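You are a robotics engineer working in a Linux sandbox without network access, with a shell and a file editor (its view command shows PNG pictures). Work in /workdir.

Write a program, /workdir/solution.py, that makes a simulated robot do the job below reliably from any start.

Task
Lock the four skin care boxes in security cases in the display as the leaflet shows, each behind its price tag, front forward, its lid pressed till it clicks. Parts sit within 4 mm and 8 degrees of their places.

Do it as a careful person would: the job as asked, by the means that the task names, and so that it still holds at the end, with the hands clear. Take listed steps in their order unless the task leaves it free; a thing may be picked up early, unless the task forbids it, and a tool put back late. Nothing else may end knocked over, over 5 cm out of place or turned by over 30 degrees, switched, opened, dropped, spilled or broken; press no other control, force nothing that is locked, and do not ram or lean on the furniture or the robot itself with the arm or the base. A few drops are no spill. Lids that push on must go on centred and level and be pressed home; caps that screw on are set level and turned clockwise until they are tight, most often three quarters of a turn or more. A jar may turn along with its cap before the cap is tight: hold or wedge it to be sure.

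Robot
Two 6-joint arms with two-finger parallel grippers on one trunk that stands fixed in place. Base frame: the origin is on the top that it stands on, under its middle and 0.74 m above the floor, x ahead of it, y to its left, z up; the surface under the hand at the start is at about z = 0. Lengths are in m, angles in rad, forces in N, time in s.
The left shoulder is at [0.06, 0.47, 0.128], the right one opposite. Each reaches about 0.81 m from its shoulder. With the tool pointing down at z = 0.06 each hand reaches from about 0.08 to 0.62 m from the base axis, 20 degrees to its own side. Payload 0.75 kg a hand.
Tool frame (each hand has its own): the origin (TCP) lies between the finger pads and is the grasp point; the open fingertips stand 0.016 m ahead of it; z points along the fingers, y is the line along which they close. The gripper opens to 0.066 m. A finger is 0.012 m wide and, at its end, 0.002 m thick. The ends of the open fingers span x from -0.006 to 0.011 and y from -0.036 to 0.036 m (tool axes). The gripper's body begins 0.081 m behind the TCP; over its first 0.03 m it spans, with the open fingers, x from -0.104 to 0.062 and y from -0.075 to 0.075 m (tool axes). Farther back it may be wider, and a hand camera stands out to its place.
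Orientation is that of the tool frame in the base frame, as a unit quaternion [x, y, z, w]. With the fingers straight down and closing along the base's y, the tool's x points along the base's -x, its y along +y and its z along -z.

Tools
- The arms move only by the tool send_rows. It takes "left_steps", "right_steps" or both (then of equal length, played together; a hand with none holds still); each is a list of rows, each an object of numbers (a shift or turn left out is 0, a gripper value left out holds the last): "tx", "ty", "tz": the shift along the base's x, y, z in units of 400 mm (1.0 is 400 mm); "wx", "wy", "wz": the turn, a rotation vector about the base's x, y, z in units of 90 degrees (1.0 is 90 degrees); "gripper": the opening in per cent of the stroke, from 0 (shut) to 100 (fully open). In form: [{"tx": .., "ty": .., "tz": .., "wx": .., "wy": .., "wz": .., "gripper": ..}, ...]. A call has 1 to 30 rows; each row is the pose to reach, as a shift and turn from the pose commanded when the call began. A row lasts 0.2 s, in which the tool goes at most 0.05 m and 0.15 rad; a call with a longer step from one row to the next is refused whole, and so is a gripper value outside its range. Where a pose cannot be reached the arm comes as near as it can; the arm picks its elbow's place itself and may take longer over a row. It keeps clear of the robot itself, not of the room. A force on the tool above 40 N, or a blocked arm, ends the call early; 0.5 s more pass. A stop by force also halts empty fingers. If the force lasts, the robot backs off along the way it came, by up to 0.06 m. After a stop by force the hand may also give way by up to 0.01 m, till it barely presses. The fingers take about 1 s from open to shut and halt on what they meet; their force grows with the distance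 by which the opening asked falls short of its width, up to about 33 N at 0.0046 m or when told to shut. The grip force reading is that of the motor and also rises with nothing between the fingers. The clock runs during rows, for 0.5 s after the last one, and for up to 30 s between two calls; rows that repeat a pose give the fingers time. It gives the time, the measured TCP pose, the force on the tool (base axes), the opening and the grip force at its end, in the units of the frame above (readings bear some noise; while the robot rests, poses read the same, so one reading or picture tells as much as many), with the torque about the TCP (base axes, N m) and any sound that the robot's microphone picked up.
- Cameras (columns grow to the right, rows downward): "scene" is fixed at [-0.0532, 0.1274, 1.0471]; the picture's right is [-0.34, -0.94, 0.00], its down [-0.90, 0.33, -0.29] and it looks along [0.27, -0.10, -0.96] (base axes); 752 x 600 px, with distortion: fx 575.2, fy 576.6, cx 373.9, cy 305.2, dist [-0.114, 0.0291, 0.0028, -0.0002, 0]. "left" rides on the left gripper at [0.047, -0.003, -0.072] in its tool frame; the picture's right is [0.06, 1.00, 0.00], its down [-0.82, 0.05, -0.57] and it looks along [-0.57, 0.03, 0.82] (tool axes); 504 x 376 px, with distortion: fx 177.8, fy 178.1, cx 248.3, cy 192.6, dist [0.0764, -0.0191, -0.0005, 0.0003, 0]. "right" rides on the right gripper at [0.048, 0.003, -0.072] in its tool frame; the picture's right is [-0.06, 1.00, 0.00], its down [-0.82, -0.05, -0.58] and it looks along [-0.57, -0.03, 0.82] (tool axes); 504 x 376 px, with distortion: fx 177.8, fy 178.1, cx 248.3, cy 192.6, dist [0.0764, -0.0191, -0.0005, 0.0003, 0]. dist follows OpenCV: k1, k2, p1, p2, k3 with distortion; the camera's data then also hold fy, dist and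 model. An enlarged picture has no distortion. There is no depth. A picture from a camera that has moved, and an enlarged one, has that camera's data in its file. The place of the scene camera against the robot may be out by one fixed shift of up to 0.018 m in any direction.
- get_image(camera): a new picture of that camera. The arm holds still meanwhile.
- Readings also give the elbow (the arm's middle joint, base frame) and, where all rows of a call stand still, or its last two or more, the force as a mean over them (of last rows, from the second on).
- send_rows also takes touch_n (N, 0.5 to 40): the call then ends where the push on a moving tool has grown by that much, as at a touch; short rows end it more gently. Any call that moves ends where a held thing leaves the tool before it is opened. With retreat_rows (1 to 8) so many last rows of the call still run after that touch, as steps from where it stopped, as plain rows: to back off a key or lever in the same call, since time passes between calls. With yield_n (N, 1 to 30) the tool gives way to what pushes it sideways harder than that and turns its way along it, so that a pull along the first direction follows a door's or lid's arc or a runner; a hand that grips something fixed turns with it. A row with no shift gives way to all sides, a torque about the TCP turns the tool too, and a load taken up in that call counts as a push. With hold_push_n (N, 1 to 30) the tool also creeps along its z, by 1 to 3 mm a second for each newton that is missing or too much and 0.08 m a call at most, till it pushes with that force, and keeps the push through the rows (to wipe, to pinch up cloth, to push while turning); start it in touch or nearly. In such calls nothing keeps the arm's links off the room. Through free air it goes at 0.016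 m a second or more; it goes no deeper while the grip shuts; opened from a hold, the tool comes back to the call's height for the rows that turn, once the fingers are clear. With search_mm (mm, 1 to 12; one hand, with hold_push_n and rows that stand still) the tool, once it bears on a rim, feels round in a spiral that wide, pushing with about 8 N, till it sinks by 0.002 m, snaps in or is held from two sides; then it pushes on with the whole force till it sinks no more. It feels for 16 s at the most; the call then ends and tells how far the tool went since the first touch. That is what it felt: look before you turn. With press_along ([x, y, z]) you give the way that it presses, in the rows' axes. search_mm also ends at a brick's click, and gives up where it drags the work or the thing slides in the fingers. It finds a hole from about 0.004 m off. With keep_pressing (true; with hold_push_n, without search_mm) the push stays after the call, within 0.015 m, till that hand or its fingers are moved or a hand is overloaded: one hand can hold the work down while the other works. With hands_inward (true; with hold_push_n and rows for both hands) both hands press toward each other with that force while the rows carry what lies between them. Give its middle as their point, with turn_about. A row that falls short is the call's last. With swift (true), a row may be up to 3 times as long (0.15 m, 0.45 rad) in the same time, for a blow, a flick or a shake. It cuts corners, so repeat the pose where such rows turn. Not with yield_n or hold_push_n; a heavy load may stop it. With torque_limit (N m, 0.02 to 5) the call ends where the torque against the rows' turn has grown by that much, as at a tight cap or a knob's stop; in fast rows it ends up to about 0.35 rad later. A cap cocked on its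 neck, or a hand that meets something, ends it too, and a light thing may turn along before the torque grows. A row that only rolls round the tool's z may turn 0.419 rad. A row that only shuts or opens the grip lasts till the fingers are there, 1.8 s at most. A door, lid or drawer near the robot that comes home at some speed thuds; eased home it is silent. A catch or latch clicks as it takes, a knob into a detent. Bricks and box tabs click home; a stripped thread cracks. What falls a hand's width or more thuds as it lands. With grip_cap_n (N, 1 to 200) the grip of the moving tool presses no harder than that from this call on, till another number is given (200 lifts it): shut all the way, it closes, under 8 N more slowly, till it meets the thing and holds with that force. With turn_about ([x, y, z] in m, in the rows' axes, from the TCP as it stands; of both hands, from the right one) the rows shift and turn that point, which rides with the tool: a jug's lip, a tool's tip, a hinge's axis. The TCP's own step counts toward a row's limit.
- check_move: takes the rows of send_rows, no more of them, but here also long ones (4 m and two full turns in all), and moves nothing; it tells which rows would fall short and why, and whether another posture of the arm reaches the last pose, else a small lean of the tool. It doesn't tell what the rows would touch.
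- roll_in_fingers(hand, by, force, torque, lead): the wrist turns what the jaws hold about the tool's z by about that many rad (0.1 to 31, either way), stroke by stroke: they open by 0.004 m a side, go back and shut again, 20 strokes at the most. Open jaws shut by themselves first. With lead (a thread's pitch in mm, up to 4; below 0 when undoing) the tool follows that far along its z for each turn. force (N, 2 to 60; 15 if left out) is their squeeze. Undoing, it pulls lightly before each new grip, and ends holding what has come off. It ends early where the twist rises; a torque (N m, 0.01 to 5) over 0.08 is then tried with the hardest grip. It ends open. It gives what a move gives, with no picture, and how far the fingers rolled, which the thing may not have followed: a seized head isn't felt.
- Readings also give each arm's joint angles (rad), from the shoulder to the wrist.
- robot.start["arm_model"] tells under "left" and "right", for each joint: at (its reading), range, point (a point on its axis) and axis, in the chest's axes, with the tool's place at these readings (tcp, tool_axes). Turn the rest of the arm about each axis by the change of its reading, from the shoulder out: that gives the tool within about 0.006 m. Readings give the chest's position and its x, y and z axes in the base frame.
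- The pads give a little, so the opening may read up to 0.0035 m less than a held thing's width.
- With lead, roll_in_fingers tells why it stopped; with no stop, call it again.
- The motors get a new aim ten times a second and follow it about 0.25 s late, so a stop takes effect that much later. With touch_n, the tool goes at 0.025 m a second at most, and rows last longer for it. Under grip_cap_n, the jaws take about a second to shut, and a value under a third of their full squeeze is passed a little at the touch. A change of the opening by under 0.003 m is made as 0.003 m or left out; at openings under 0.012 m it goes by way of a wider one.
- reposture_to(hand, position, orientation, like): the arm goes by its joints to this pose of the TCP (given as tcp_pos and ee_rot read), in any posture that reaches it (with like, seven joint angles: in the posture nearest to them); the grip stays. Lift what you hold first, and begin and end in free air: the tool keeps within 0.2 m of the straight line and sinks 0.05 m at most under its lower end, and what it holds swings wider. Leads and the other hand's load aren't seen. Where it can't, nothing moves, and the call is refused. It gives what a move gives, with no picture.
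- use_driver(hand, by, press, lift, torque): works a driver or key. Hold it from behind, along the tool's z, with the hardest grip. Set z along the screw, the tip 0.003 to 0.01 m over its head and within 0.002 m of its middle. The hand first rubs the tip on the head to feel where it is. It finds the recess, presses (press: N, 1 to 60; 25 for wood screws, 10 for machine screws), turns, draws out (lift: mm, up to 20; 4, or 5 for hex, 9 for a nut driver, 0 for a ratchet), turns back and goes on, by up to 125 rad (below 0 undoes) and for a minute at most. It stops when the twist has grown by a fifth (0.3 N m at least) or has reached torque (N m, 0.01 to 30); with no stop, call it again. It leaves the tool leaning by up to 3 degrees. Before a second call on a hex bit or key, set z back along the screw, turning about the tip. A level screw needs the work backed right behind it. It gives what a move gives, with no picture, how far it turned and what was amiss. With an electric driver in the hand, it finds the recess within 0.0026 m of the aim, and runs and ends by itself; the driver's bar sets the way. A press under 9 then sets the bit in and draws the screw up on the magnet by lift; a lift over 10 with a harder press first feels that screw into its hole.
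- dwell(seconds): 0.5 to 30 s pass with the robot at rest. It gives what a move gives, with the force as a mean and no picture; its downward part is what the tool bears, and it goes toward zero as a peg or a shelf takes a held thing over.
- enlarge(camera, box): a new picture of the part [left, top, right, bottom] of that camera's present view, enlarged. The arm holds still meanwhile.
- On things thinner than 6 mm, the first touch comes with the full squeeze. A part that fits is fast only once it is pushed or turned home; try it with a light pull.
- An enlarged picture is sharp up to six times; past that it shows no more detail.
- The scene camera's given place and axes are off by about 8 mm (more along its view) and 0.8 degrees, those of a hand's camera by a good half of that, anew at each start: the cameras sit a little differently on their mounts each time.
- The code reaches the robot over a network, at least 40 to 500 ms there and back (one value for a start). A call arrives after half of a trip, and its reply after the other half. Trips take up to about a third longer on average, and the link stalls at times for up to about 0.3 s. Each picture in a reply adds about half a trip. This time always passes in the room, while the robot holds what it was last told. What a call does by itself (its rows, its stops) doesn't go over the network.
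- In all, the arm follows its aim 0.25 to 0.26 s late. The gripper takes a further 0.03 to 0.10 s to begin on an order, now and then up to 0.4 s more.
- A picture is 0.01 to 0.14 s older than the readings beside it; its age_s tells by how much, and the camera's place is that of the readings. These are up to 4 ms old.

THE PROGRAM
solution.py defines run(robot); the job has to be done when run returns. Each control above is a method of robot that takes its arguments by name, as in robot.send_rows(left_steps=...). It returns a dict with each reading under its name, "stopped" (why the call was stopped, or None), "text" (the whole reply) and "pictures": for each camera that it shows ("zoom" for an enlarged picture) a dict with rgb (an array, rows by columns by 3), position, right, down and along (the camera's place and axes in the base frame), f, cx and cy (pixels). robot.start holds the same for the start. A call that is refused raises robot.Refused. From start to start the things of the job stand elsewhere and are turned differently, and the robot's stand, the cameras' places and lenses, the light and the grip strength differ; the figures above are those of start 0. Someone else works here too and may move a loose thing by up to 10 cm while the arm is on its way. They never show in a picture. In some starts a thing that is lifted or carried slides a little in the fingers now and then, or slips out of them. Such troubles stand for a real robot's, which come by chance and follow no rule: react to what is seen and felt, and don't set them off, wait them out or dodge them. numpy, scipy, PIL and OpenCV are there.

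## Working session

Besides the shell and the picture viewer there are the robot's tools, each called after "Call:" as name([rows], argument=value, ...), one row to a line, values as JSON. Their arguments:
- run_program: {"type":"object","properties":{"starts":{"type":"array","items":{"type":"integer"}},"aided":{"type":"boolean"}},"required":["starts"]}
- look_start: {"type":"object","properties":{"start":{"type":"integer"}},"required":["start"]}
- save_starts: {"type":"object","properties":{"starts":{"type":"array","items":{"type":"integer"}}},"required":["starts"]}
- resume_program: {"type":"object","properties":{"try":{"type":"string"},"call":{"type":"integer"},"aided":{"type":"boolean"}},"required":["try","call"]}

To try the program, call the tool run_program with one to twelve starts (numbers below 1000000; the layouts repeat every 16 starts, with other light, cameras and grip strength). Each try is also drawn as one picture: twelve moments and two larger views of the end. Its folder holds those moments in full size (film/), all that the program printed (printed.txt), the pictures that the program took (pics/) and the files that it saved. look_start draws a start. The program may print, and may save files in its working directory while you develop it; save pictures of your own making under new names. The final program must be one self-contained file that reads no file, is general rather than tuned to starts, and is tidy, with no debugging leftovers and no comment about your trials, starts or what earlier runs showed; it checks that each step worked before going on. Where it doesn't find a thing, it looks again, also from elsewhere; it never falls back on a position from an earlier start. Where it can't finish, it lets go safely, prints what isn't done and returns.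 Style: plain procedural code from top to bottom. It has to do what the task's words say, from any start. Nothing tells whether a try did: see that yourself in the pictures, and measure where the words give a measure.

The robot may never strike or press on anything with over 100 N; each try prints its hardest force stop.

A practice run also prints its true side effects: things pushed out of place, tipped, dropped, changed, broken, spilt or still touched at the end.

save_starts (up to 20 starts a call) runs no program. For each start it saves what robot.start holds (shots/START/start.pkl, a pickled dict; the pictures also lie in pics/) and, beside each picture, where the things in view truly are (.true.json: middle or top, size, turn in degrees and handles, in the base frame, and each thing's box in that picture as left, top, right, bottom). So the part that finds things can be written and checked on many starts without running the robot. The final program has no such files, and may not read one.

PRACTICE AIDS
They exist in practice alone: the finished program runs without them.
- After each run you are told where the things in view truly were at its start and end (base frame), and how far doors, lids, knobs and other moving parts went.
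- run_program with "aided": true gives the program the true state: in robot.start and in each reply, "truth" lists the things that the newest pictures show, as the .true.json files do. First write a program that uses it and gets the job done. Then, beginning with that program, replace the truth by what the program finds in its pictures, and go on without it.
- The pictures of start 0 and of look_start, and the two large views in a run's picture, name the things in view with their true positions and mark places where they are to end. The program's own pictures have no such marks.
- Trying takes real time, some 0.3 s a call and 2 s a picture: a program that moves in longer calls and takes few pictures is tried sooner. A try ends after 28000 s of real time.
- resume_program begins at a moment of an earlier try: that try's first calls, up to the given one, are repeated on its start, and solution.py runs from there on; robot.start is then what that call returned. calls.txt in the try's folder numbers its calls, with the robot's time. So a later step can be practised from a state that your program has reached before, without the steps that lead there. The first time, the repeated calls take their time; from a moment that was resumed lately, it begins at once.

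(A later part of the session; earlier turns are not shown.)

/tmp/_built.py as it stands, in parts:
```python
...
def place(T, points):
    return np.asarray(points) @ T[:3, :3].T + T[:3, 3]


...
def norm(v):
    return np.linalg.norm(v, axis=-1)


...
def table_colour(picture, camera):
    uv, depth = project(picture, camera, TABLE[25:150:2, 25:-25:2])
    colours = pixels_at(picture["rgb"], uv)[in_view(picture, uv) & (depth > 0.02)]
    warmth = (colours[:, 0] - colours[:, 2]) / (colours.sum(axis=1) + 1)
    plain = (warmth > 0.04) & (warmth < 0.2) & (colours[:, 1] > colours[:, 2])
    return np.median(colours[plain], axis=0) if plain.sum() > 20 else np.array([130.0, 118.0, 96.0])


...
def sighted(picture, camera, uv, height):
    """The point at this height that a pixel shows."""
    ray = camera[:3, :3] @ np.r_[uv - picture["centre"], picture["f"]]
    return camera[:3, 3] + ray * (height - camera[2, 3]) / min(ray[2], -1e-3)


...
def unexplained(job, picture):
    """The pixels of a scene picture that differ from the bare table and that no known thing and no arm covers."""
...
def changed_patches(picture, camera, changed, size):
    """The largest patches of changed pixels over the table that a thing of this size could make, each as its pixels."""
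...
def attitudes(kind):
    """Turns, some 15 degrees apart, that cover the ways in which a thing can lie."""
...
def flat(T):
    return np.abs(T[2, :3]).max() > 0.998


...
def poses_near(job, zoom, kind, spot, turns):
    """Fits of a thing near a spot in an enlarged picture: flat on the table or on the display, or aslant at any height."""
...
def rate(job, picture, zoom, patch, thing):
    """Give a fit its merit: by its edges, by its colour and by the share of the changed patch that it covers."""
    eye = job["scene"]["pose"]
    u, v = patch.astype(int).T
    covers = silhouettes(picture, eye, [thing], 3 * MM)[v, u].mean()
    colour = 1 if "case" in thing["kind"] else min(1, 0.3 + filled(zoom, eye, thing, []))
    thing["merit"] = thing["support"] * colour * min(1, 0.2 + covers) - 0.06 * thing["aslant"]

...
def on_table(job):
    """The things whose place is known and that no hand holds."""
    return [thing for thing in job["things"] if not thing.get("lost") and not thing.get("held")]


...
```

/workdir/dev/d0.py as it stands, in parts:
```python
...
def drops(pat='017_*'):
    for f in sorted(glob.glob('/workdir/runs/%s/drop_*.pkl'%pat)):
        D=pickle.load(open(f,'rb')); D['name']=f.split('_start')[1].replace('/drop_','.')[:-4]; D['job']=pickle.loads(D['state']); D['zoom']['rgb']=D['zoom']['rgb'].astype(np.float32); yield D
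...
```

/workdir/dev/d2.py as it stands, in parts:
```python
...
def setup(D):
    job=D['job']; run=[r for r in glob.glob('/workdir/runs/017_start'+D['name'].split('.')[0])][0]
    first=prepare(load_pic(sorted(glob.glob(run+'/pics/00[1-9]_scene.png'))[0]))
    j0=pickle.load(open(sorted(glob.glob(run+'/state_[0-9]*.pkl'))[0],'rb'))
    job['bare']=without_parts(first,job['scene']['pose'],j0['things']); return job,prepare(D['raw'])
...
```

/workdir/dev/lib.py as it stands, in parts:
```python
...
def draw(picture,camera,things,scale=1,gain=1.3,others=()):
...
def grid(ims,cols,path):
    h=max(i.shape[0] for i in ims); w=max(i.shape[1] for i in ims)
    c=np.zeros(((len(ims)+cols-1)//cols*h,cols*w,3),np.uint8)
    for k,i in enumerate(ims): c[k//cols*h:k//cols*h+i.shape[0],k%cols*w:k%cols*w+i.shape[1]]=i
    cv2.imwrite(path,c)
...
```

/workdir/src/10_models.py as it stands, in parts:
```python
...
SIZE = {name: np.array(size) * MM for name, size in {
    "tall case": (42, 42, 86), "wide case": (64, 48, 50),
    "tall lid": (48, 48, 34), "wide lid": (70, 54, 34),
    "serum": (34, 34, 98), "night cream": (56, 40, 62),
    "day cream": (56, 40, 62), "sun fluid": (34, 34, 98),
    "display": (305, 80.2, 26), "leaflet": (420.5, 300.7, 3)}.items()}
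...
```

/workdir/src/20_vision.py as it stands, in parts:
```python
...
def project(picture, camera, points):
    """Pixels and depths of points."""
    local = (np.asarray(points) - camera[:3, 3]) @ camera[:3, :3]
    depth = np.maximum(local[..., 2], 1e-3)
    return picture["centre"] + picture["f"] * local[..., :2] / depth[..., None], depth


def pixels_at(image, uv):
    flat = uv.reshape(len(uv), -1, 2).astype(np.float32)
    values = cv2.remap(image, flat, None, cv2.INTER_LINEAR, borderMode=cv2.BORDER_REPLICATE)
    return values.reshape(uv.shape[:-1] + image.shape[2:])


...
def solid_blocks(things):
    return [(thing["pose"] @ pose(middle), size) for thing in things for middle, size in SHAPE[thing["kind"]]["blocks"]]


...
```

```bash
cd /workdir && cat src/60_act.py src/70_find.py src/90_main.py
```

```text
# ---------------------------------------------------------------- moving among the things

def other_hand(hand):
    return HANDS[1 - HANDS.index(hand)]


def glide(job, hand, T, speed=0.06):
    """Straight to a true pose nearby."""
    follow(job, hand, timed(hand, straight(job, hand, tool_now(job, hand), T), speed))


def travel(job, hand, T, opening=None, lowest=0.0):
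    """To a true pose, over whatever stands between."""
    arm, width = job[hand], max(job["reply"][hand + "_width"], opening or 0)
    moving = carrying(arm["load"], arm["grip"], width) if arm["load"] else hand_blocks(width)
    legs = route(job, hand, tool_now(job, hand), T, moving, obstacles(job), lowest)
    if legs is None:
        raise Trouble("no clear way for the %s arm" % hand)
    arm["parked"] = False
    if legs:
        follow(job, hand, np.concatenate([timed(hand, leg, 0.17) for leg in legs]), opening)


def parking(hand):
    side = np.sign(SHOULDER[hand][1])
    return pose((0.14, 0.7 * side, 0.3), rot_z(1.2 * side) @ rot_y(np.pi))


def park(job, hand):
    """Out of the way of the other arm and of the scene camera."""
    if not job[hand]["parked"]:
        try:
            travel(job, hand, parking(hand), lowest=0.2)
        except Trouble:
            now = tool_now(job, hand)
            glide(job, hand, shifted(now, UP * max(0, 0.2 - now[2, 3])))
            job[hand]["synced"] = False
    if not job[hand]["synced"]:
        reposture(job, hand, parking(hand))
    job[hand]["parked"] = True


def set_opening(job, hand, opening):
    send(job, hand, [job[hand]["command"]], opening)
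    return job["reply"][hand + "_width"]


def grasping(job, hand, width):
    """Shut the fingers and tell whether they stop at this width."""
    return -4.5 * MM < set_opening(job, hand, 0) - width < 2 * MM


def see(job, hand, thing, also=()):
    """Look, and make sure that a thing is where it is thought to be."""
    if not look(job, hand, [thing, *also]) or not confirmed(thing):
        raise Trouble("the %s is not seen where it was" % thing["kind"])


# ---------------------------------------------------------------- taking and setting down

STIFFNESS = np.array([90.0, 190.0, 190.0, 20.0, 35.0, 10.0])
FINGERTIPS = np.array([(-6, 0, 17), (11, 0, 17)]) * MM


def pick(job, plan):
    hand, thing, grip, width = plan["hand"], plan["thing"], plan["grip"], plan["width"]
    arm = job[hand]
    arm["opening"] = min(STROKE, width + 0.02)
    park(job, other_hand(hand))
    rise = hover_rise(thing, thing["pose"] @ grip)
    for _ in range(4):
        unsure = doubt_at(job, hand, joints_for(job, hand, thing["pose"] @ grip)) > 3.5 * MM
        travel(job, hand, shifted(thing["pose"] @ grip, UP * (rise + 0.04 * unsure)), arm["opening"])
        see(job, hand, thing)
        miss = offset(tool_now(job, hand), shifted(thing["pose"] @ grip, UP * rise))
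        if norm(miss[:3]) < 4 * MM and norm(miss[3:]) < 3 * DEG:
            break
    for speed in (0.09, 0.06, 0.06):
        glide(job, hand, thing["pose"] @ grip, speed)
        see(job, hand, thing)
        miss = offset(tool_now(job, hand), thing["pose"] @ grip)
        if norm(miss[:3]) < 2.5 * MM and norm(miss[3:]) < 2 * DEG:
            break
    if norm(miss[:3]) > 6 * MM or not grasping(job, hand, width):
        raise Trouble("the fingers did not close on the " + thing["kind"])
    thing.update(held=True, slot=None, regrip=False)
    along_pads = [1, 0, 1] * (inverse(thing["pose"] @ grip) @ tool_now(job, hand))[:3, 3]
    arm.update(load=thing, grip=grip @ pose(along_pads), width=width)


def see_load(job, plan):
    """Look at the held thing and at its slot; where it has slid in the fingers, make sure that the plan still works."""
    hand, thing, parts = plan["hand"], plan["thing"], in_slot(job, plan["slot"])
    see(job, hand, thing, parts + [display_of(job)])
    slide = offset(job[hand]["grip"], plan["grip"])
    if norm(slide[:3]) > 5 * MM or norm(slide[3:]) > 4 * DEG:
        plan["grip"] = job[hand]["grip"]
        if not with_goals(job, [plan], [plan["goal"]], 0.02, obstacles(job, parts), most_lean(thing["kind"], plan["slot"])):
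            raise Trouble("the %s slid in the fingers" % thing["kind"])


def seat_of(job, plan):
    """The planned goal, moved to where the slot's case truly stands."""
    goal = plan["goal"]
    for case in in_slot(job, plan["slot"])[:1]:
        nominal = goal_pose(job, case["kind"], plan["slot"])
        d = min((offset(case["pose"] @ S, nominal) for S in symmetries(case["kind"])), key=lambda d: abs(d[5]))
        goal = nudged(goal, d * [1, 1, 0, 0, 0, 1])
    return goal


def foot_gap(job, plan, height):
    """The nudge that takes the held thing's foot to this height over its seat, and how far its corners are out sideways."""
    thing, wanted = plan["thing"], shifted(seat_of(job, plan), UP * height)
    half = SIZE[thing["kind"]] / 2
    foot, corners = pose(-UP * half[2]), rectangle(0, 0, -half[2], half[0], half[1])
    return offset(wanted @ foot, thing["pose"] @ foot), norm((place(thing["pose"], corners) - place(wanted, corners))[:, :2]).max()


def trim(job, hand, gap):
    """Close a small sideways gap of the load's foot by the waist and the wrist alone, which have little friction."""
    q, load, free = joints_now(job, hand), job[hand]["load"], [0, 3, 4, 5]
    foot = place(load["pose"], -UP * SIZE[load["kind"]][2] / 2)
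    J = lever(foot - tool_now(job, hand)[:3, 3]) @ jacobian(hand, q)
    allowed = np.array([0.3 * MM, 0.3 * MM, 5 * MM, 0.8 * DEG, 0.8 * DEG, 0.4 * DEG])
    q[free] += np.linalg.lstsq(J[:, free] / allowed[:, None], gap / allowed, rcond=None)[0]
    follow(job, hand, [q])


def enter(job, plan, entry, within):
    """Line the held thing up just over the height at which it meets its seat's rim, and take it in."""
    hand, kind, over = plan["hand"], plan["thing"]["kind"], entry + 5 * MM
    glide(job, hand, shifted(seat_of(job, plan), UP * over) @ job[hand]["grip"])
    for _ in range(10):
        see_load(job, plan)
        gap, sideways = foot_gap(job, plan, over)
        near = -4.5 * MM < gap[2] < 4 * MM and norm(gap[3:5]) < 2.2 * DEG and sideways < 5 * MM
        if sideways < within and (near or gap[2] > 0) or gap[2] > 7.5 * MM and sideways < 2.5 * MM:
            break
        if near:
            trim(job, hand, gap)
        else:
            glide(job, hand, shifted(seat_of(job, plan), UP * over) @ job[hand]["grip"])
        within += 0.15 * MM
    else:
        raise Trouble("the %s does not line up with its place" % kind)
    glide(job, hand, shifted(tool_now(job, hand), foot_gap(job, plan, entry - 5 * MM)[0][:3]), 0.03)
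    see_load(job, plan)
    gap, sideways = foot_gap(job, plan, entry - 5 * MM)
    if gap[2] < -4 * MM or sideways > 4 * MM:
        raise Trouble("the %s does not go in" % kind)


def press(job, hand):
    """Push straight down, harder by steps, till the lid clicks.  The joints give like springs."""
    arm, rest = job[hand], job[hand]["command"]
    give, aim, felt = jacobian(hand, joints_now(job, hand))[2] / STIFFNESS, 0.0, 0.0
    while not arm["clicked"] and felt < 36 and aim < 70:
        aim += np.clip(0.45 * (35 - felt), 2.5, 14)
        send(job, hand, [tool_pose(hand, joint_angles(hand, rest) - give * share) for share in (aim - 2, aim, aim, aim)])
        felt = job["reply"][hand + "_force"][2]
    send(job, hand, [rest, rest])
    if not arm["clicked"]:
        raise Trouble("the lid did not click")


def let_go(job, hand, T, slot):
    """Open the fingers, take the load to rest at this pose, and rise from it."""
    arm, thing = job[hand], job[hand]["load"]
    opening = min(STROKE, arm["width"] + 0.012)
    if set_opening(job, hand, opening) < opening - 5 * MM:
        raise Trouble("the fingers are hemmed in")
    thing.update(held=False, pose=T, cov=resting(1.2, 2), slot=slot)
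    arm["load"] = None
    now = tool_now(job, hand)
    glide(job, hand, shifted(now, UP * hover_rise(thing, now)), 0.12)


def put(job, plan):
    hand, thing, slot = plan["hand"], plan["thing"], plan["slot"]
    arm, kind = job[hand], thing["kind"]
    entry = 0 if slot is None else entry_depth(kind, slot)
    travel(job, hand, shifted(plan["goal"], UP * (entry + 0.015)) @ arm["grip"])
    see_load(job, plan)
    arm["clicked"] = False
    if slot is None:
        glide(job, hand, plan["goal"] @ arm["grip"], 0.04)
    elif "lid" in kind:
        enter(job, plan, entry, 2.5 * MM)
        enter(job, plan, LID_OVERLAP, 0.8 * MM)
        press(job, hand)
    else:
        enter(job, plan, entry, 1.2 * MM)
        seat = seat_of(job, plan)
        rim = seat[2, 3] - SIZE[kind][2] / 2 + entry
        tips = place(seat @ arm["grip"], FINGERTIPS)[:, 2].min()
        glide(job, hand, shifted(seat, UP * max(0.7 * MM, rim + 5 * MM - tips)) @ arm["grip"])
    let_go(job, hand, seat_of(job, plan), slot)
    if not look(job, hand, [thing]) or thing["support"] < 0.35:
        raise Trouble("the %s is not seen where it was set down" % kind)


# ---------------------------------------------------------------- looking again

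def visit(job, point, headings, back, height, focus=()):
    """Take the hand that gets there best to where its camera looks at a point from one of these headings."""
    views = [(hand, pose(point * [1, 1, 0] + rot_z(a) @ (back, 0, height), rot_z(a) @ rot_x(np.pi))) for hand in HANDS for a in headings]
    views = [(hand, T) for hand, T in views if room(joints_for(job, hand, T)) > 0.06
             and clearance([T], hand_blocks(STROKE), obstacles(job)) > 0.02]
    if not views:
        return None
    hand, T = max(views, key=lambda view: min(room(joints_for(job, *view)), 0.5) - 0.1 * job[view[0]]["parked"])
    park(job, other_hand(hand))
    travel(job, hand, T, STROKE, height)
    look(job, hand, focus)
    return hand


def read_box(job, thing):
    """Go round a box till its print tells where its front is."""
    T = thing["pose"]
    sides = [axis for axis in np.r_[-T[:3, 1::-1].T, T[:3, 1::-1].T] if abs(axis[2]) < 0.5]
    sides = sides[::2] if upright(T) and SIZE[thing["kind"]][0] != SIZE[thing["kind"]][1] else sides
    for turn, side in itertools.product((0, 0.6, -0.6), sides):
        if not thing.get("read"):
            visit(job, thing["pose"][:3, 3], [np.arctan2(side[1], side[0]) + turn], 0.1, 0.15, [thing])
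            if thing.get("missed"):
                break
    if not thing.get("read") and upright(thing["pose"]):
        raise Trouble("the front of the %s is not seen" % thing["kind"])


def absent(job):
    """The kinds of the things whose place isn't known, one entry a thing."""
    there = [thing["kind"] for thing in job["things"] if not thing.get("lost")]
    return [kind for kind in COUNT if kind != "leaflet" for _ in range(COUNT[kind] - there.count(kind))]


def take_in(job, found):
    """Enter a thing that was found, in place of the nearest lost one of its kind."""
    lost = [thing for thing in job["things"] if thing.get("lost") and thing["kind"] == found["kind"]]
    thing = min(lost, key=lambda thing: norm(thing["pose"][:3, 3] - found["pose"][:3, 3]), default=None)
    if thing is None:
        thing = dict(kind=found["kind"])
        job["things"].append(thing)
    tumbled = thing.get("tumbled", False) or not upright(found["pose"])
    thing.update(pose=found["pose"], cov=found["cov"], lost=False, missed=False, read=False, slot=None, tumbled=tumbled)
    return thing


def uncovered(job):
    """The parts that lie loose or uppermost in their slot."""
    return [thing for thing in on_table(job) if thing["kind"] not in ("display", "leaflet")
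            and (thing.get("slot") is None or in_slot(job, thing["slot"])[-1] is thing)]


def check_closely(job, picture, thing):
    """Fit one thing in an enlarged picture of the scene camera."""
    zoom = enlarged(job, picture, thing["pose"][:3, 3], 4.5)
    others = [other for other in on_table(job) if other is not thing]
    _, (new,) = fit([zoom], job["scene"], [dict(thing, cov=thing["cov"] + resting(3, 4))], (10, 7, 4, 3, 2), others)
    thing.update(seen=new["seen"], support=new["support"])
    if confirmed(thing) and thing.get("slot") is None:
        thing.update(pose=new["pose"], cov=new["cov"] + resting(1.5, 1))
        if thing["kind"] in BOXES and not thing.get("read"):
            read_front(zoom, job["scene"]["pose"], thing, on_table(job))


def survey(job):
    """Check the things in the scene camera's picture, and search it for those that are no longer where they were."""
    for hand in HANDS:
        park(job, hand)
    picture = prepare(job["robot"].get_image(camera="scene")["pictures"]["scene"])
    for thing in uncovered(job):
        others = [other for other in on_table(job) if other is not thing]
        _, (new,) = fit([picture], job["scene"], [dict(thing, cov=resting(1, 1.5))], (2, 2), others)
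        thing.update(seen=new["seen"], support=new["support"])
        if not confirmed(thing) or thing.get("missed"):
            check_closely(job, picture, thing)
        thing["missed"] = not confirmed(thing)
        thing["lost"] = thing["missed"] and thing.get("slot") is None
    for fallen in (False, True):
        for found in search(picture, job["scene"], absent(job), on_table(job), fallen):
            check_closely(job, picture, take_in(job, found))


def hunt(job):
    """Look with the hand cameras for what the scene camera doesn't show, first where it was last."""
    headings = np.arange(8) * np.pi / 4
    for thing in [thing for thing in uncovered(job) if thing.get("missed")]:
        visit(job, thing["pose"][:3, 3], headings, 0.02, 0.19, [thing])
        thing["lost"] = thing["support"] < 0.35
        thing.update(missed=False, slot=None if thing["lost"] else thing.get("slot"))
    places = [thing["pose"][:3, 3] for thing in job["things"] if thing.get("lost")]
    places += [np.array([x, y * side, 0]) for x, y in ((0.14, 0.15), (0.32, 0.1), (0.26, 0.34), (0.42, 0.28), (0.25, 0.5)) for side in (1, -1)]
    for point in places:
        hand = visit(job, point, headings, 0.02, 0.19) if absent(job) else None
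        for fallen in (False, True) if hand else ():
            for found in search(job[hand]["picture"], job[hand]["eye"], absent(job), on_table(job), fallen):
                take_in(job, found)


# ---------------------------------------------------------------- the job

MOST_FAILURES = 6


def begin(robot):
    job = dict(robot=robot, reply=robot.start, things=[])
    for hand in HANDS:
        job[hand] = dict(errors=np.zeros(len(ERROR_SIZE)), doubt=np.diag(ERROR_SIZE ** 2), looked_at=np.zeros(6), load=None,
                         lag_up=LAG_UP.copy(), lag_down=LAG_DOWN.copy(), parked=True, clicked=False)
        reposture(job, hand, parking(hand))
    first_survey(job)
    latest, job["reply"] = job["reply"], robot.start
    for hand in HANDS:
        picture = prepare(robot.start["pictures"][hand])
        calibrate_mount(job, hand, picture)
        look(job, hand, picture=mask_fingers(job, hand, picture))
    job["reply"] = latest
    return job


def next_pairs(job):
    """The loose parts of the first step that isn't finished, each with a slot that waits for it."""
    loose = [thing for thing in job["things"] if thing.get("held")] or [
        thing for thing in on_table(job) if thing.get("slot") is None and thing.get("failures", 0) < MOST_FAILURES]
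    for step in range(3):
        pairs = [(thing, slot) for slot in range(len(POCKETS)) for thing in loose
                 if len(in_slot(job, slot)) == step and thing["kind"] == parts_of(slot)[step]]
        if pairs:
            return pairs
    return []


def recover(job):
    """After a step that failed: rise clear, and find out what the hands hold and where the things are."""
    for hand in HANDS:
        arm, load = job[hand], job[hand]["load"]
        if load and not grasping(job, hand, arm["width"]):
            load.update(held=False, lost=True, tumbled=True)
            arm["load"] = load = None
        if not arm["parked"]:
            if not load:
                set_opening(job, hand, max(job["reply"][hand + "_width"], arm.get("opening", 0)))
            now = tool_now(job, hand)
            glide(job, hand, shifted(now, UP * max(0.01, 0.15 - now[2, 3])))
            if load:
                if not arm["synced"]:
                    reposture(job, hand, reading(job, hand))
                look(job, hand)
                return
    survey(job)
    hunt(job)


def run(robot):
    job = begin(robot)
    troubled = bool(absent(job))
    for _ in range(80):
        thing = None
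        try:
            if troubled:
                recover(job)
                troubled = False
            pairs = next_pairs(job)
            if not pairs:
                break
            thing = pairs[0][0]
            for thing, _ in pairs:
                if thing["kind"] in BOXES and not thing.get("read") and not thing.get("held"):
                    read_box(job, thing)
            plan = plan_move(job, pairs)
            thing = plan["thing"]
            if not thing.get("held"):
                pick(job, plan)
            put(job, plan)
        except (Trouble, robot.Refused):
            troubled = True
            if thing:
                thing["failures"] = thing.get("failures", 0) + 1
                thing["regrip"] = thing.get("held", False) and thing["failures"] % 3 == 0
    for hand in HANDS:
        park(job, hand)
```

```bash
cd /workdir && cat build.sh; ls dev; cat dev/harness.py; cat dev/d0.py dev/d2.py dev/x_drop.py dev/lib.py dev/lg.sh
```

```text
#!/bin/sh
cd /workdir
if [ "$1" = final ]; then cat src/*.py > solution.py; else cat src/*.py $2 dev/harness.py > solution.py; fi
python -m py_compile solution.py && wc -l solution.py
__pycache__
cat.py
d0.py
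d1.py
d2.py
data.py
ed.py
f1.py
f2.py
f3.py
f4.py
fake.py
g1.py
g2.py
h1.py
h2.py
h3.py
harness.py
k1.py
k2.py
k3.py
k4.py
k5.py
k6.py
kin.py
l1.py
l2.py
lg.sh
lib.py
mont.py
p1.py
p2.py
p3.py
rig.py
s1.py
s10.py
s11.py
s2.py
s3.py
s4.py
s5.py
s6.py
s7.py
s8.py
s9.py
t1.py
tr.py
x_body.py
x_drop.py
x_stiff.py


# ================= development harness
import pickle, time, traceback, os, sys
np.set_printoptions(precision=3,suppress=True,linewidth=170)
_LOG=open('log.txt','w'); _N=[0]; _JOB=[None]
def log(*a): print(*a,file=_LOG); _LOG.flush()
def fmt(d): return '['+' '.join('%5.1f'%v for v in d[:3]/MM)+' |'+' '.join('%5.2f'%v for v in d[3:]/DEG)+']'
def _draw(picture,camera,things,scale=2,gain=1.3):
    im=np.clip(picture['rgb']*gain,0,255).astype(np.uint8)[:,:,::-1].copy()
    im[picture['free']==0]=im[picture['free']==0]//2+np.array([60,0,0],np.uint8)
    im=cv2.resize(im,None,fx=scale,fy=scale,interpolation=cv2.INTER_CUBIC)
    for t in things:
        e=visible_edges(picture,camera,t,things)
        if len(e['uv'])==0: continue
        d,tr=edge_points(picture,e,2)
        for u,dd,w in zip(e['uv'],d,tr):
            cv2.circle(im,tuple(np.rint(((u+0.5)*scale-0.5)*16).astype(int)),18,(0,255,0) if w>0.3 and abs(dd)<1.2 else (0,0,255),-1,cv2.LINE_AA,4)
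    return im
LIMIT=globals().get('LIMIT',400); SEED=globals().get('SEED',0); INJECT=globals().get('INJECT',0); MOST_DROPS=globals().get('MOST_DROPS',3)
class _Rec:
    def __init__(s,r): s._r=r; s.start=r.start; s.Refused=r.Refused; s.n=0; s.moves=[]; s.truth=None; s.asked=0; s.drop=None; s.rng=np.random.default_rng(int(r.start['pictures']['scene']['rgb'][::7,::7].sum())+SEED); s.drops=0
    def __getattr__(s,name):
        def call(**kw):
            s.n+=1
            s.asked+=name=='check_move'
            if s.n-s.asked>LIMIT or s.asked>1500: raise RuntimeError('call limit')
            dropping=None
            if s.drop and name=='send_rows' and s.drop['hand']+'_steps' in kw and len(kw[s.drop['hand']+'_steps'])>1:
                key=s.drop['hand']+'_steps'; rows=kw[key]
                if s.drop['rows']<len(rows) or s.drop.get('force'):
                    k=min(s.drop['rows'],len(rows)-1); kw={key:rows[:k]+[dict(x,gripper=min(100,100*(s.drop['width']+0.004)/STROKE)) for x in (rows[k:]+rows[-1:]*2)[:3]]}
                    dropping=key; s.drop=None; s.drops+=1; log('  INJECT drop in row',k,'of',len(rows))
                else: s.drop['rows']-=len(rows)
            try:
                r=getattr(s._r,name)(**kw)
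                if dropping: s.n+=1; r=dict(s._r.send_rows(**{dropping:[dict(gripper=0)]}),stopped='injected: the held thing left the tool')
            except s.Refused as e: log('  REFUSED',name,str(e)[:200]); raise
            if 'clock' in r and 'left_tcp_pos' in r:
                s.clock=r['clock']; s.moves.append((s.n,name,kw,{k:v for k,v in r.items() if k not in('pictures','truth')}))
                extra=[l for l in r['text'].split('\n') if l.split(':')[0] not in r or 'heard' in l or 'out of reach' in l]
                if r.get('stopped') or extra: log('   #%d t=%.0f'%(s.n,r['clock']),name,'STOPPED' if r.get('stopped') else '',r.get('stopped') or '',' / '.join(extra)[:400])
            if r.get('truth'): s.truth=r['truth']
            s.last=r
            return r
        return call
def _wrap(name,before=None,after=None):
    f=globals()[name]
    def g(*a,**k):
        c=before(*a,**k) if before else None
        r=f(*a,**k)
        if after: after(c,r,*a,**k)
        return r
    globals()[name]=g
def _state(job): return {k:({a:b for a,b in v.items() if a!='picture'} if k in HANDS else v) for k,v in job.items() if k not in('robot','reply')}|dict(reply={k:v for k,v in job['reply'].items() if k!='pictures'})
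def _look0(job,hand,focus=(),picture=None,**k):
    _JOB[0]=job; return tool_now(job,hand),pickle.dumps(_state(job)),job[hand].get('grip'),time.process_time()
def _look1(c,ok,job,hand,focus=(),picture=None,**k):
    _N[0]+=1; arm=job[hand]; R=job['robot']; os.makedirs('looks',exist_ok=True)
    things=on_table(job)+([arm['load']] if arm['load'] else [])
    s='  L%03d #%d t=%.0f %s %s %.1fs arm%s'%(_N[0],R.n,job['reply']['clock'],hand[0],'ok' if ok else 'FAIL',time.process_time()-c[3],fmt(offset(tool_now(job,hand),c[0])))
    if arm['load']:
        s+=' inhand'+fmt(offset(inverse(arm['grip']),inverse(c[2])))
        if _GOAL: s+=' goal'+fmt(offset(arm['load']['pose'],seat_of(job,_GOAL[0])))
    s+=' '+' '.join('%s%s:%.2f/%.0f'%('*' if t.get('held') else '',''.join(w[0] for w in t['kind'].split()),t['support'],t['seen']) for t in things if t.get('seen',0)>3)
    log(s)
    cv2.imwrite('looks/%03d.jpg'%_N[0],_draw(arm['picture'],arm['eye']['pose'],things))
    P=arm['picture']; pickle.dump((c[1],hand,dict({k:P[k] for k in('free','f','centre','given','barrel')},rgb=P['rgb'].astype(np.float16)),[[i for i,t in enumerate(job['things']) if t is f][0] for f in focus],getattr(R,'truth',None)),open('looks/%03d.pkl'%_N[0],'wb'))
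_wrap('look',_look0,_look1)
_GOAL=[]
def _pick0(job,plan,*a,**k):
    _GOAL[:]=[]; t=plan['thing']; R=job['robot']
    log('PICK #%d t=%.0f'%(R.n,job['reply']['clock']),t['kind'],t['pose'][:3,3],plan['hand'],'tilt %.0f cost %.1f'%(np.degrees(np.arcsin((t['pose']@plan['grip'])[2,0])),plan['cost']),'DETOUR %s'%plan['goal'][:3,3] if plan['slot'] is None else 'slot %d'%plan['slot'],'read' if t.get('read') else '')
    pickle.dump(_state(job),open('state_%03d.pkl'%R.n,'wb'))
def _pick1(c,r,job,plan,*a,**k):
    R=job['robot']; log('  gripped %.1f force %.0f'%(job['reply'][plan['hand']+'_width']/MM,job['reply'][plan['hand']+'_grip_force']))
    if plan.get('drop') or R.rng.random()<INJECT and R.drops<MOST_DROPS:
        R.drop=dict(hand=plan['hand'],width=plan['width'],rows=int(R.rng.integers(2,6) if R.rng.random()<0.35 else R.rng.integers(5,26)),force=plan.get('drop')==2)
_wrap('pick',_pick0,_pick1)
_wrap('let_go',lambda job,*a,**k: setattr(job['robot'],'drop',None))
def _put0(job,plan): _GOAL[:]=[plan]
def _put1(c,r,job,plan): log('  PUT slot',plan['slot'],fmt(offset(plan['thing']['pose'],plan['goal'])))
_wrap('put',_put0,_put1)
def _press1(c,r,job,hand):
    out=[]
    for n,name,kw,r in job['robot'].moves:
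        if n>c:
            W=rot_z(joint_angles(hand,reading(dict(reply=r),hand))[0]); out.append('%s%s'%(np.round(np.array(r[hand+'_force'])@W).astype(int),'*'*('heard' in r)))
    log('  PRESS',*out)
_wrap('press',lambda job,hand: job['robot'].n,_press1)
def _things(job): return ' '.join('%s%s(%.0f,%.0f,%.0f)%s'%(''.join(w[0] for w in t['kind'].split()),'' if upright(t['pose']) else '~',*(t['pose'][:3,3]/MM),''.join('!'+k for k in('lost','missed') if t.get(k))) for t in job['things'] if t['kind'] not in('leaflet',))
def _survey0(job):
    _JOB[0]=job; pickle.dump(_state(job),open('survey_%03d.pkl'%job['robot'].n,'wb')); return time.process_time()
_wrap('survey',_survey0,lambda c,r,job: log('SURVEY #%d %.1fs'%(job['robot'].n,time.process_time()-c),_things(job),absent(job)))
_wrap('first_survey',None,lambda c,r,job: log('FIRST',_things(job),absent(job)))
_wrap('visit',lambda job,point,h,*a,**k: log('VISIT #%d'%job['robot'].n,point))
_wrap('take_in',None,lambda c,r,job,f: log('  FOUND',f['kind'],f['pose'][:3,3],f['pose'][2,:3].round(1),'%.2f'%f['merit']))
_wrap('present_grip',lambda p,arm: time.process_time(),lambda c,r,p,arm: log('  SLID %.1fs'%(time.process_time()-c),fmt(offset(inverse(r),inverse(arm['grip'])))) if r is not arm['grip'] else None)
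_wrap('plan_move',lambda *a: time.process_time(),lambda c,r,*a: log('  planned in %.1fs'%(time.process_time()-c)) if time.process_time()-c>4 else None)
_T=Trouble.__init__
_TR=[]
def _trouble(s,*a): log('  TROUBLE',*a); _TR.append(str(a[0])[:60]); _T(s,*a)
Trouble.__init__=_trouble
_run=run
def run(robot):
    R=_Rec(robot)
    try: _run(R)
    except Exception: tb='\n'.join(l[:150] for l in traceback.format_exc().split('\n') if l.strip(' ^~')); print('CRASH',tb[-300:]); log(tb)
    print(len(_TR),'troubles',_TR[:4])
    pickle.dump(R.moves,open('moves.pkl','wb'))
    if _JOB[0]: pickle.dump(_state(_JOB[0]),open('state_end.pkl','wb'))
import sys; sys.path.insert(0,'/workdir/dev')
from lib import *
def drops(pat='017_*'):
    for f in sorted(glob.glob('/workdir/runs/%s/drop_*.pkl'%pat)):
        D=pickle.load(open(f,'rb')); D['name']=f.split('_start')[1].replace('/drop_','.')[:-4]; D['job']=pickle.loads(D['state']); D['zoom']['rgb']=D['zoom']['rgb'].astype(np.float32); yield D
if __name__=='__main__':
    ims=[]
    for D in drops():
        u=D['true']; Z=D['zoom']; job=D['job']; t=job['things'][D['index']]
        print(D['name'],D['kind'],'from',t['pose'][:3,3],'to',u['centre'],'tilt',u.get('tilt'),'moved %.0f'%(norm(t['pose'][:2,3]-u['centre'][:2])*1000))
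        uv,dp=project(Z,job['scene']['pose'],np.array(u['centre'])); r=int(0.085*Z['f']/dp)
        im=cv2.getRectSubPix(np.clip(Z['rgb']*1.4,0,255).astype(np.uint8),(2*r,2*r),tuple(map(float,uv)))[:,:,::-1]
        im=cv2.resize(im,(260,260),interpolation=cv2.INTER_AREA); cv2.putText(im,D['name']+' '+D['kind'],(3,14),0,0.5,(0,255,255),1); ims.append(im)
    grid(ims,7,'view/f1.png')
from d0 import *
import lib
def setup(D):
    job=D['job']; run=[r for r in glob.glob('/workdir/runs/017_start'+D['name'].split('.')[0])][0]
    first=prepare(load_pic(sorted(glob.glob(run+'/pics/00[1-9]_scene.png'))[0]))
    j0=pickle.load(open(sorted(glob.glob(run+'/state_[0-9]*.pkl'))[0],'rb'))
    job['bare']=without_parts(first,job['scene']['pose'],j0['things']); return job,prepare(D['raw'])
if __name__=='__main__':
  ims=[]
  for D in drops():
    job,P=setup(D); ch=unexplained(job,P); eye=job['scene']['pose']
    pat=changed_patches(P,eye,ch,SIZE[D['kind']].max()); uv,dp=project(P,eye,np.array(D['true']['centre']))
    print(D['name'],D['kind'],[(len(p),int(norm(p.mean(0)-uv)*dp/P['f']*1000)) for p in pat])
    if D['name'] in sys.argv[1:]:
        im=np.clip(P['rgb']*1.3,0,255).astype(np.uint8)[:,:,::-1].copy(); im[ch>0]=(255,0,255); ims.append(im)
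  if ims: grid(ims,3,'view/f1.png')


LIMIT=330
NAMES={'tall case':'tall security case','wide case':'wide security case','tall lid':'tall lock lid','wide lid':'wide lock lid'}
def run(robot):
    job=begin(robot); R=robot; n=0
    if absent(job): recover(job)
    first=robot.get_image(camera='scene') if False else None
    for step in range(3):
        for slot in (1,2,0,3):
            kind=parts_of(slot)[step]
            loose=[t for t in on_table(job) if t['kind']==kind and t.get('slot') is None and not t.get('done')]
            try:
                plan=best_of(job,[p for t in loose for p in direct_plans(job,t,slot,pick_options(job,t))])
                if not plan: continue
                t=plan['thing']; t['done']=True
                plan['drop']=2 if len(in_slot(job,slot))<step or step==2 else int(R.rng.random()<0.5)
                pick(job,plan); put(job,plan)
            except (Trouble,robot.Refused) as e:
                hand=plan['hand']; arm=job[hand]; held=t.get('held'); R.drop=None
                if held:
                    last=tool_now(job,hand)@inverse(arm['grip']); set_opening(job,hand,STROKE); t.update(held=False,lost=True,pose=last); arm['load']=None
                now=tool_now(job,hand); glide(job,hand,shifted(now,UP*max(0.01,0.17-now[2,3])))
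                for h in HANDS: park(job,h)
                r=robot.get_image(camera='scene'); raw=r['pictures']['scene']; truth=r['truth']
                same=[u for u in truth if u['name']==NAMES.get(kind,kind+' box')]
                others=[o for o in on_table(job) if o['kind']==kind and o is not t]
                same=sorted(same,key=lambda u:-min([norm(o['pose'][:3,3]-u['centre']) for o in others]+[1]))
                if not same or not held: log('NOT SEEN',kind); continue
                u=same[0]; c=np.array(u['centre']); log('DROPPED',kind,'from',last[:3,3],'to',c,'tilt',u.get('tilt'),'yaw',u['yaw'])
                state=pickle.dumps(_state(job)); P=prepare(raw)
                zoom=enlarged(job,P,c,4.5); handpic=None
                cube=dict(kind='serum',pose=pose(c+UP*(SIZE[kind].max()/2-0.049)),cov=spread(0.01,0.01)); job['things'].append(cube)
                try:
                    h=visit(job,c,np.arange(8)*np.pi/4,0.02,0.19)
                    if h: handpic=dict(picture={k:job[h]['picture'][k] for k in('rgb','free','f','centre','given','barrel')},eye=job[h]['eye'])
                except Exception: log(traceback.format_exc())
                job['things']=[o for o in job['things'] if o is not cube]
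                pickle.dump(dict(state=state,kind=kind,index=[i for i,o in enumerate(job['things']) if o is t][0],raw=raw,truth=truth,true=u,zoom=dict(zoom,rgb=zoom['rgb'].astype(np.float16)),hand=handpic,slot=slot),open('drop_%d.pkl'%n,'wb')); n+=1
                t.update(lost=False,pose=pose(c,rot_z(u['yaw']*DEG)@rot_x(u.get('tilt',0)*DEG)),cov=spread(10,20))
                if norm(goal_pose(job,kind,slot)[:3,3]-c)<0.006 and len(in_slot(job,slot))==step: t['slot']=slot
                for o in uncovered(job):
                    near=[v for v in truth if v['name']==NAMES.get(o['kind'],o['kind']+' box')]
                    v=min(near,key=lambda v:norm(o['pose'][:3,3]-v['centre']),default=None)
                    if v and norm(o['pose'][:3,3]-v['centre'])>0.008:
                        log('  KNOCKED',o['kind'],v['centre'],v.get('tilt')); o.update(pose=pose(v['centre'],rot_z(v['yaw']*DEG)@rot_x(v.get('tilt',0)*DEG)),done=True)
import glob, pickle, json, sys, time
_src=''.join(open(f).read() for f in sorted(glob.glob('/workdir/src/*.py')))
open('/tmp/_built.py','w').write(_src)
exec(compile(_src,'/tmp/_built.py','exec'))
np.set_printoptions(precision=3,suppress=True,linewidth=170)
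def kind_of(n):
    n=n.replace('security ','').replace('lock ','').replace(' box','')
    return n if n in SIZE else None
def true_things(truth,sd=(0.3,0.3,0.05),rd=(0.02,0.02,0.3)):
    out=[]
    for t in truth:
        k=kind_of(t['name'])
        if k: out.append(dict(kind=k,pose=pose(t['centre'],rot_z(t['yaw']*DEG)),cov=spread(np.array(sd),np.array(rd))))
    return out
def draw(picture,camera,things,scale=1,gain=1.3,others=()):
    im=np.clip(picture['rgb']*gain,0,255).astype(np.uint8)[:,:,::-1].copy()
    im[picture['free']==0]=im[picture['free']==0]//2+np.array([60,0,0],np.uint8)
    im=cv2.resize(im,None,fx=scale,fy=scale,interpolation=cv2.INTER_CUBIC)
    for t in things:
        e=visible_edges(picture,camera,t,list(things)+list(others))
        if len(e['uv'])==0: continue
        d,tr=edge_points(picture,e,2)
        for u,dd,w in zip(e['uv'],d,tr):
            c=(0,255,0) if w>0.3 and abs(dd)<1.2 else (0,0,255)
            cv2.circle(im,tuple(np.rint(((u+0.5)*scale-0.5)*16).astype(int)),16,c,-1,cv2.LINE_AA,4)
    return im
def back(picture,camera,uv,z):
    d=camera[:3,:3]@np.r_[(np.array(uv)-picture['centre'])/picture['f'],1]
    return camera[:3,3]+d*(z-camera[2,3])/d[2]
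def fmt(d): return '['+' '.join('%5.1f'%v for v in d[:3]/MM)+' |'+' '.join('%5.2f'%v for v in d[3:]/DEG)+']'
def grid(ims,cols,path):
    h=max(i.shape[0] for i in ims); w=max(i.shape[1] for i in ims)
    c=np.zeros(((len(ims)+cols-1)//cols*h,cols*w,3),np.uint8)
    for k,i in enumerate(ims): c[k//cols*h:k//cols*h+i.shape[0],k%cols*w:k%cols*w+i.shape[1]]=i
    cv2.imwrite(path,c)
from PIL import Image
def load_pic(path):
    j=json.load(open(path.replace('.png','.json'))); j['rgb']=np.array(Image.open(path).convert('RGB')); return j
#!/bin/sh
# compact log: events, and the look before each trouble
awk -v W=${W:-170} '/^  L[0-9]/{last=$0; next} /TROUBLE|SLID/{if(last!=""){gsub(/  +/," ",last); print substr(last,1,W+40)}; last=""} /gripped|PUT slot/{next} /^(SURVEY|FIRST)/{s=$1" "$2" "$3; for(i=4;i<=NF;i++) if($i~/[!~\[\]\x27]/) s=s" "$i; print s; next} {print substr($0,1,W)}' /workdir/runs/$1/log.txt
```

```bash
cd /workdir && cat > dev/d3.py <<'EOF'
from d2 import *
ims=[]
sel=sys.argv[1:]
for D in drops():
    if sel and D['name'] not in sel: continue
    job,P=setup(D); eye=job['scene']['pose']; kind=D['kind']; Z=D['zoom']; c=np.array(D['true']['centre'])
    t0=time.process_time()
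    pats=changed_patches(P,eye,unexplained(job,P),SIZE[kind].max()); uv,dp=project(P,eye,c)
    pats=[p for p in pats if norm(p.mean(0)-uv)*dp/P['f']<0.04]
    if not pats: print(D['name'],'no patch'); continue
    p=pats[0]; spot=sighted(P,eye,p.mean(0),0.03); A=attitudes(kind)
    out=[]
    for turns in ([R for R in A if flat(R)],[R for R in A if not flat(R)]):
        fits=poses_near(job,Z,kind,spot,turns)
        for f in fits: rate(job,P,Z,p,f)
        b=max(fits,key=lambda f:f['merit'],default=None); out.append(b)
        if b and b['merit']>0.8: break
    s=' | '.join('none' if b is None else 'm%.2f s%.2f d%s tilt %.0f'%(b['merit'],b['support'],np.round((b['pose'][:3,3]-c)*1000).astype(int),np.degrees(np.arccos(np.clip(b['pose'][2,2],-1,1)))) for b in out)
    print(D['name'],kind,'z %.0f tilt %s'%(c[2]*1000,D['true'].get('tilt')),'%.0fs'%(time.process_time()-t0),s,flush=True)
    b=max([b for b in out if b],key=lambda f:f['merit'])
    im=draw(Z,eye,[b],1,1.4,on_table(job)); uv,dp=project(Z,eye,c); r=int(0.075*Z['f']/dp)
    im=cv2.resize(cv2.getRectSubPix(im,(2*r,2*r),tuple(map(float,uv))),(280,280),interpolation=cv2.INTER_AREA); cv2.putText(im,D['name']+' '+kind,(3,14),0,0.5,(0,255,255),1); ims.append(im)
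grid(ims,7,'view/f1.png')
EOF
python dev/d3.py
```

```text
34.0 day cream z 20 tilt 90 0s m0.96 s0.96 d[1 0 0] tilt 90
34.1 no patch
34.2 wide lid z 28 tilt 29 10s m0.17 s0.17 d[-1 -1 -1] tilt 90 | m0.73 s0.79 d[-1  5  6] tilt 29
34.3 tall lid z 17 tilt 0 0s m1.00 s1.00 d[0 0 0] tilt 0
34.4 tall lid z 17 tilt 0 0s m0.91 s0.91 d[ 0 -1  0] tilt 0
44.0 wide case z 51 tilt 0 1s m0.98 s0.98 d[1 1 0] tilt 0
44.1 wide case z 46 tilt 35 18s m0.29 s0.29 d[13  8  5] tilt 0 | m0.91 s0.97 d[0 0 2] tilt 35
44.2 serum z 17 tilt 90 3s m0.68 s1.00 d[0 2 0] tilt 90 | m0.64 s0.90 d[-1  5 -7] tilt 82
44.3 wide lid z 17 tilt 180 0s m1.00 s1.00 d[1 1 0] tilt 180
44.4 tall lid z 24 tilt 90 0s m1.00 s1.00 d[1 5 0] tilt 90
44.5 tall lid z 17 tilt 0 0s m1.00 s1.00 d[0 0 0] tilt 180
46.0 wide case z 51 tilt 0 1s m0.99 s0.99 d[1 1 0] tilt 0
46.1 wide case z 33 tilt 0 1s m0.82 s0.82 d[-7 -3 18] tilt 0
46.2 tall case z 21 tilt 90 8s m0.57 s0.57 d[0 2 0] tilt 90 | m0.49 s0.55 d[-5 -4 10] tilt 91
46.3 night cream z 20 tilt 90 0s m0.90 s1.00 d[1 0 0] tilt 90
46.4 day cream z 71 tilt 51 6s none | m0.92 s0.98 d[ 4  1 -8] tilt 51
46.5 sun fluid z 17 tilt 90 0s m0.96 s0.96 d[0 1 0] tilt 90
46.6 wide lid z 43 tilt 0 1s m0.82 s0.82 d[0 0 0] tilt 0
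46.7 tall lid z 17 tilt 0 0s m1.00 s1.00 d[0 1 0] tilt 0
46.8 tall lid z 17 tilt 0 0s m0.92 s0.92 d[ 2 -1  0] tilt 0
47.0 tall case z 21 tilt 90 10s m0.52 s0.52 d[ 0 -2  0] tilt 90 | m0.49 s0.55 d[ 0 -2  0] tilt 90
47.1 night cream z 62 tilt 55 5s none | m0.84 s0.90 d[ 31  -5 -62] tilt 90
47.2 day cream z 39 tilt 0 6s m0.80 s0.80 d[-3  3  7] tilt 90 | m0.88 s0.94 d[1 4 2] tilt 71
47.3 serum z 77 tilt 22 3s m0.10 s0.12 d[  7 -20 -34] tilt 90 | m0.87 s0.93 d[  5  -1 -11] tilt 22
47.4 wide lid z 17 tilt 0 1s m1.00 s1.00 d[-2 -1  0] tilt 180
47.5 tall lid z 17 tilt 180 0s m1.00 s1.00 d[-1  0  0] tilt 180
47.6 tall lid z 24 tilt 90 0s m1.00 s1.00 d[-1 -2  0] tilt 90
```

View /workdir/view/f1.png

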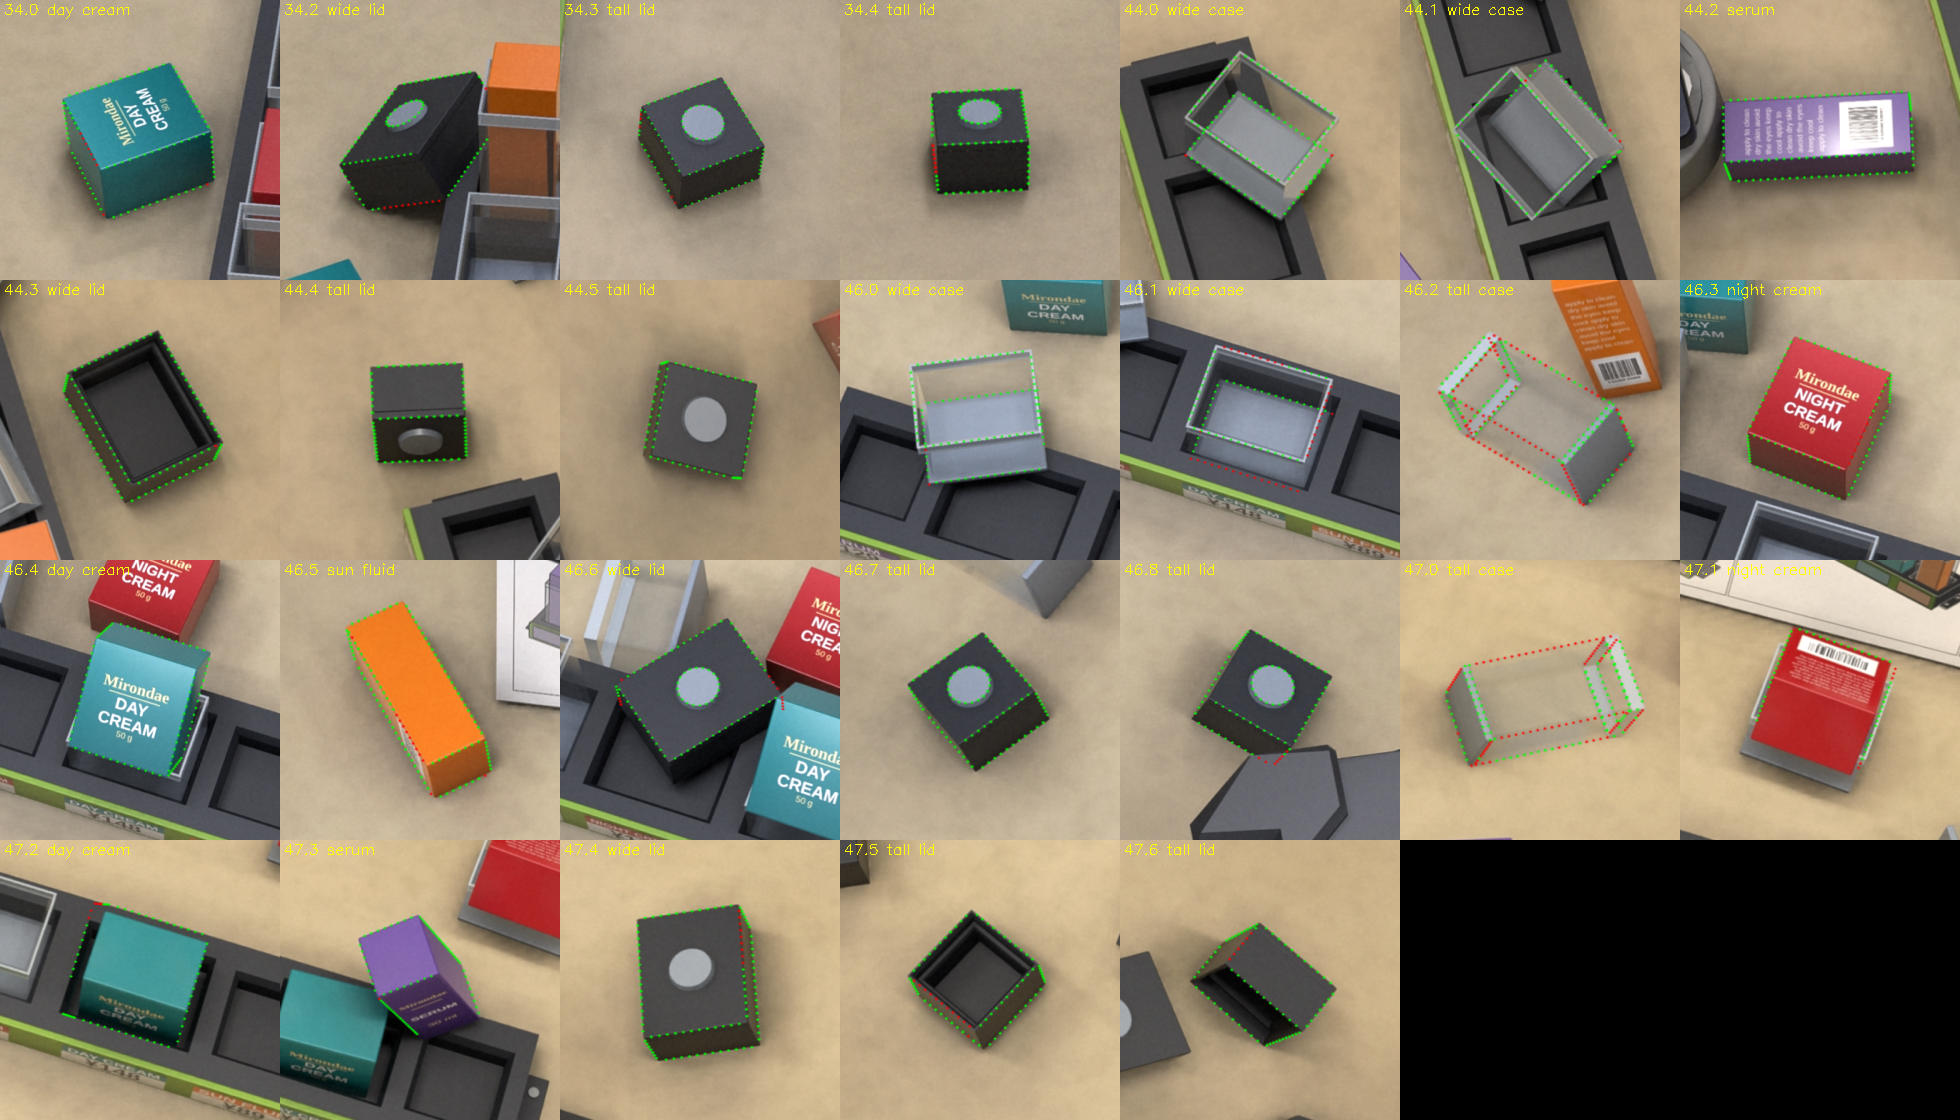

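```bash
cd /workdir && cat > dev/d4.py <<'EOF'
from d2 import *
ims=[]
for D in drops():
    if D['name'] not in ('46.2','47.0','44.1'): continue
    job,P=setup(D); eye=job['scene']['pose']; kind=D['kind']; Z=D['zoom']; c=np.array(D['true']['centre'])
    A=attitudes(kind); turns=[R for R in A if flat(R)==(D['name']!='44.1')]
    if D['name']=='44.1': turns=[R for R in turns if 0.7<R[2,2]<0.9]
    b=max(poses_near(job,Z,kind,c,turns),key=lambda f:f['support'])
    pickle.dump(b,open('/tmp/case_%s.pkl'%D['name'],'wb'))
    views=[(Z,eye)]+([(D['hand']['picture'],D['hand']['eye']['pose'])] if D['hand'] else [])
    for Q,e in views:
        uv,dp=project(Q,e,c); r=int(0.065*Q['f']/dp); s=440/(2*r)
        im=cv2.resize(cv2.getRectSubPix(np.clip(Q['rgb']*1.3,0,255).astype(np.uint8)[:,:,::-1].copy(),(2*r,2*r),tuple(map(float,uv))),(440,440),interpolation=cv2.INTER_CUBIC); ims.append(im)
        T,size=solid_blocks([b])[0]; pts=place(T,np.array(list(itertools.product((-0.3,0,0.3),(-0.3,0,0.3),(0,))))*size)
        col=pixels_at(Q['rgb'],project(Q,e,pts)[0][None])[0].mean(0)/table_colour(P if Q is Z else Q,e); print(D['name'],'floor',col.mean().round(2),(col/col.mean()).round(2))
grid(ims,4,'view/f1.png')
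EOF
python dev/d4.py
```

```text
44.1 floor 0.81 [0.83 0.95 1.21]
44.1 floor 0.67 [0.83 0.96 1.22]
46.2 floor 0.59 [0.88 0.97 1.15]
46.2 floor 1.18 [0.86 0.96 1.18]
47.0 floor 0.67 [0.89 0.97 1.13]
47.0 floor 1.25 [0.87 0.96 1.17]
```

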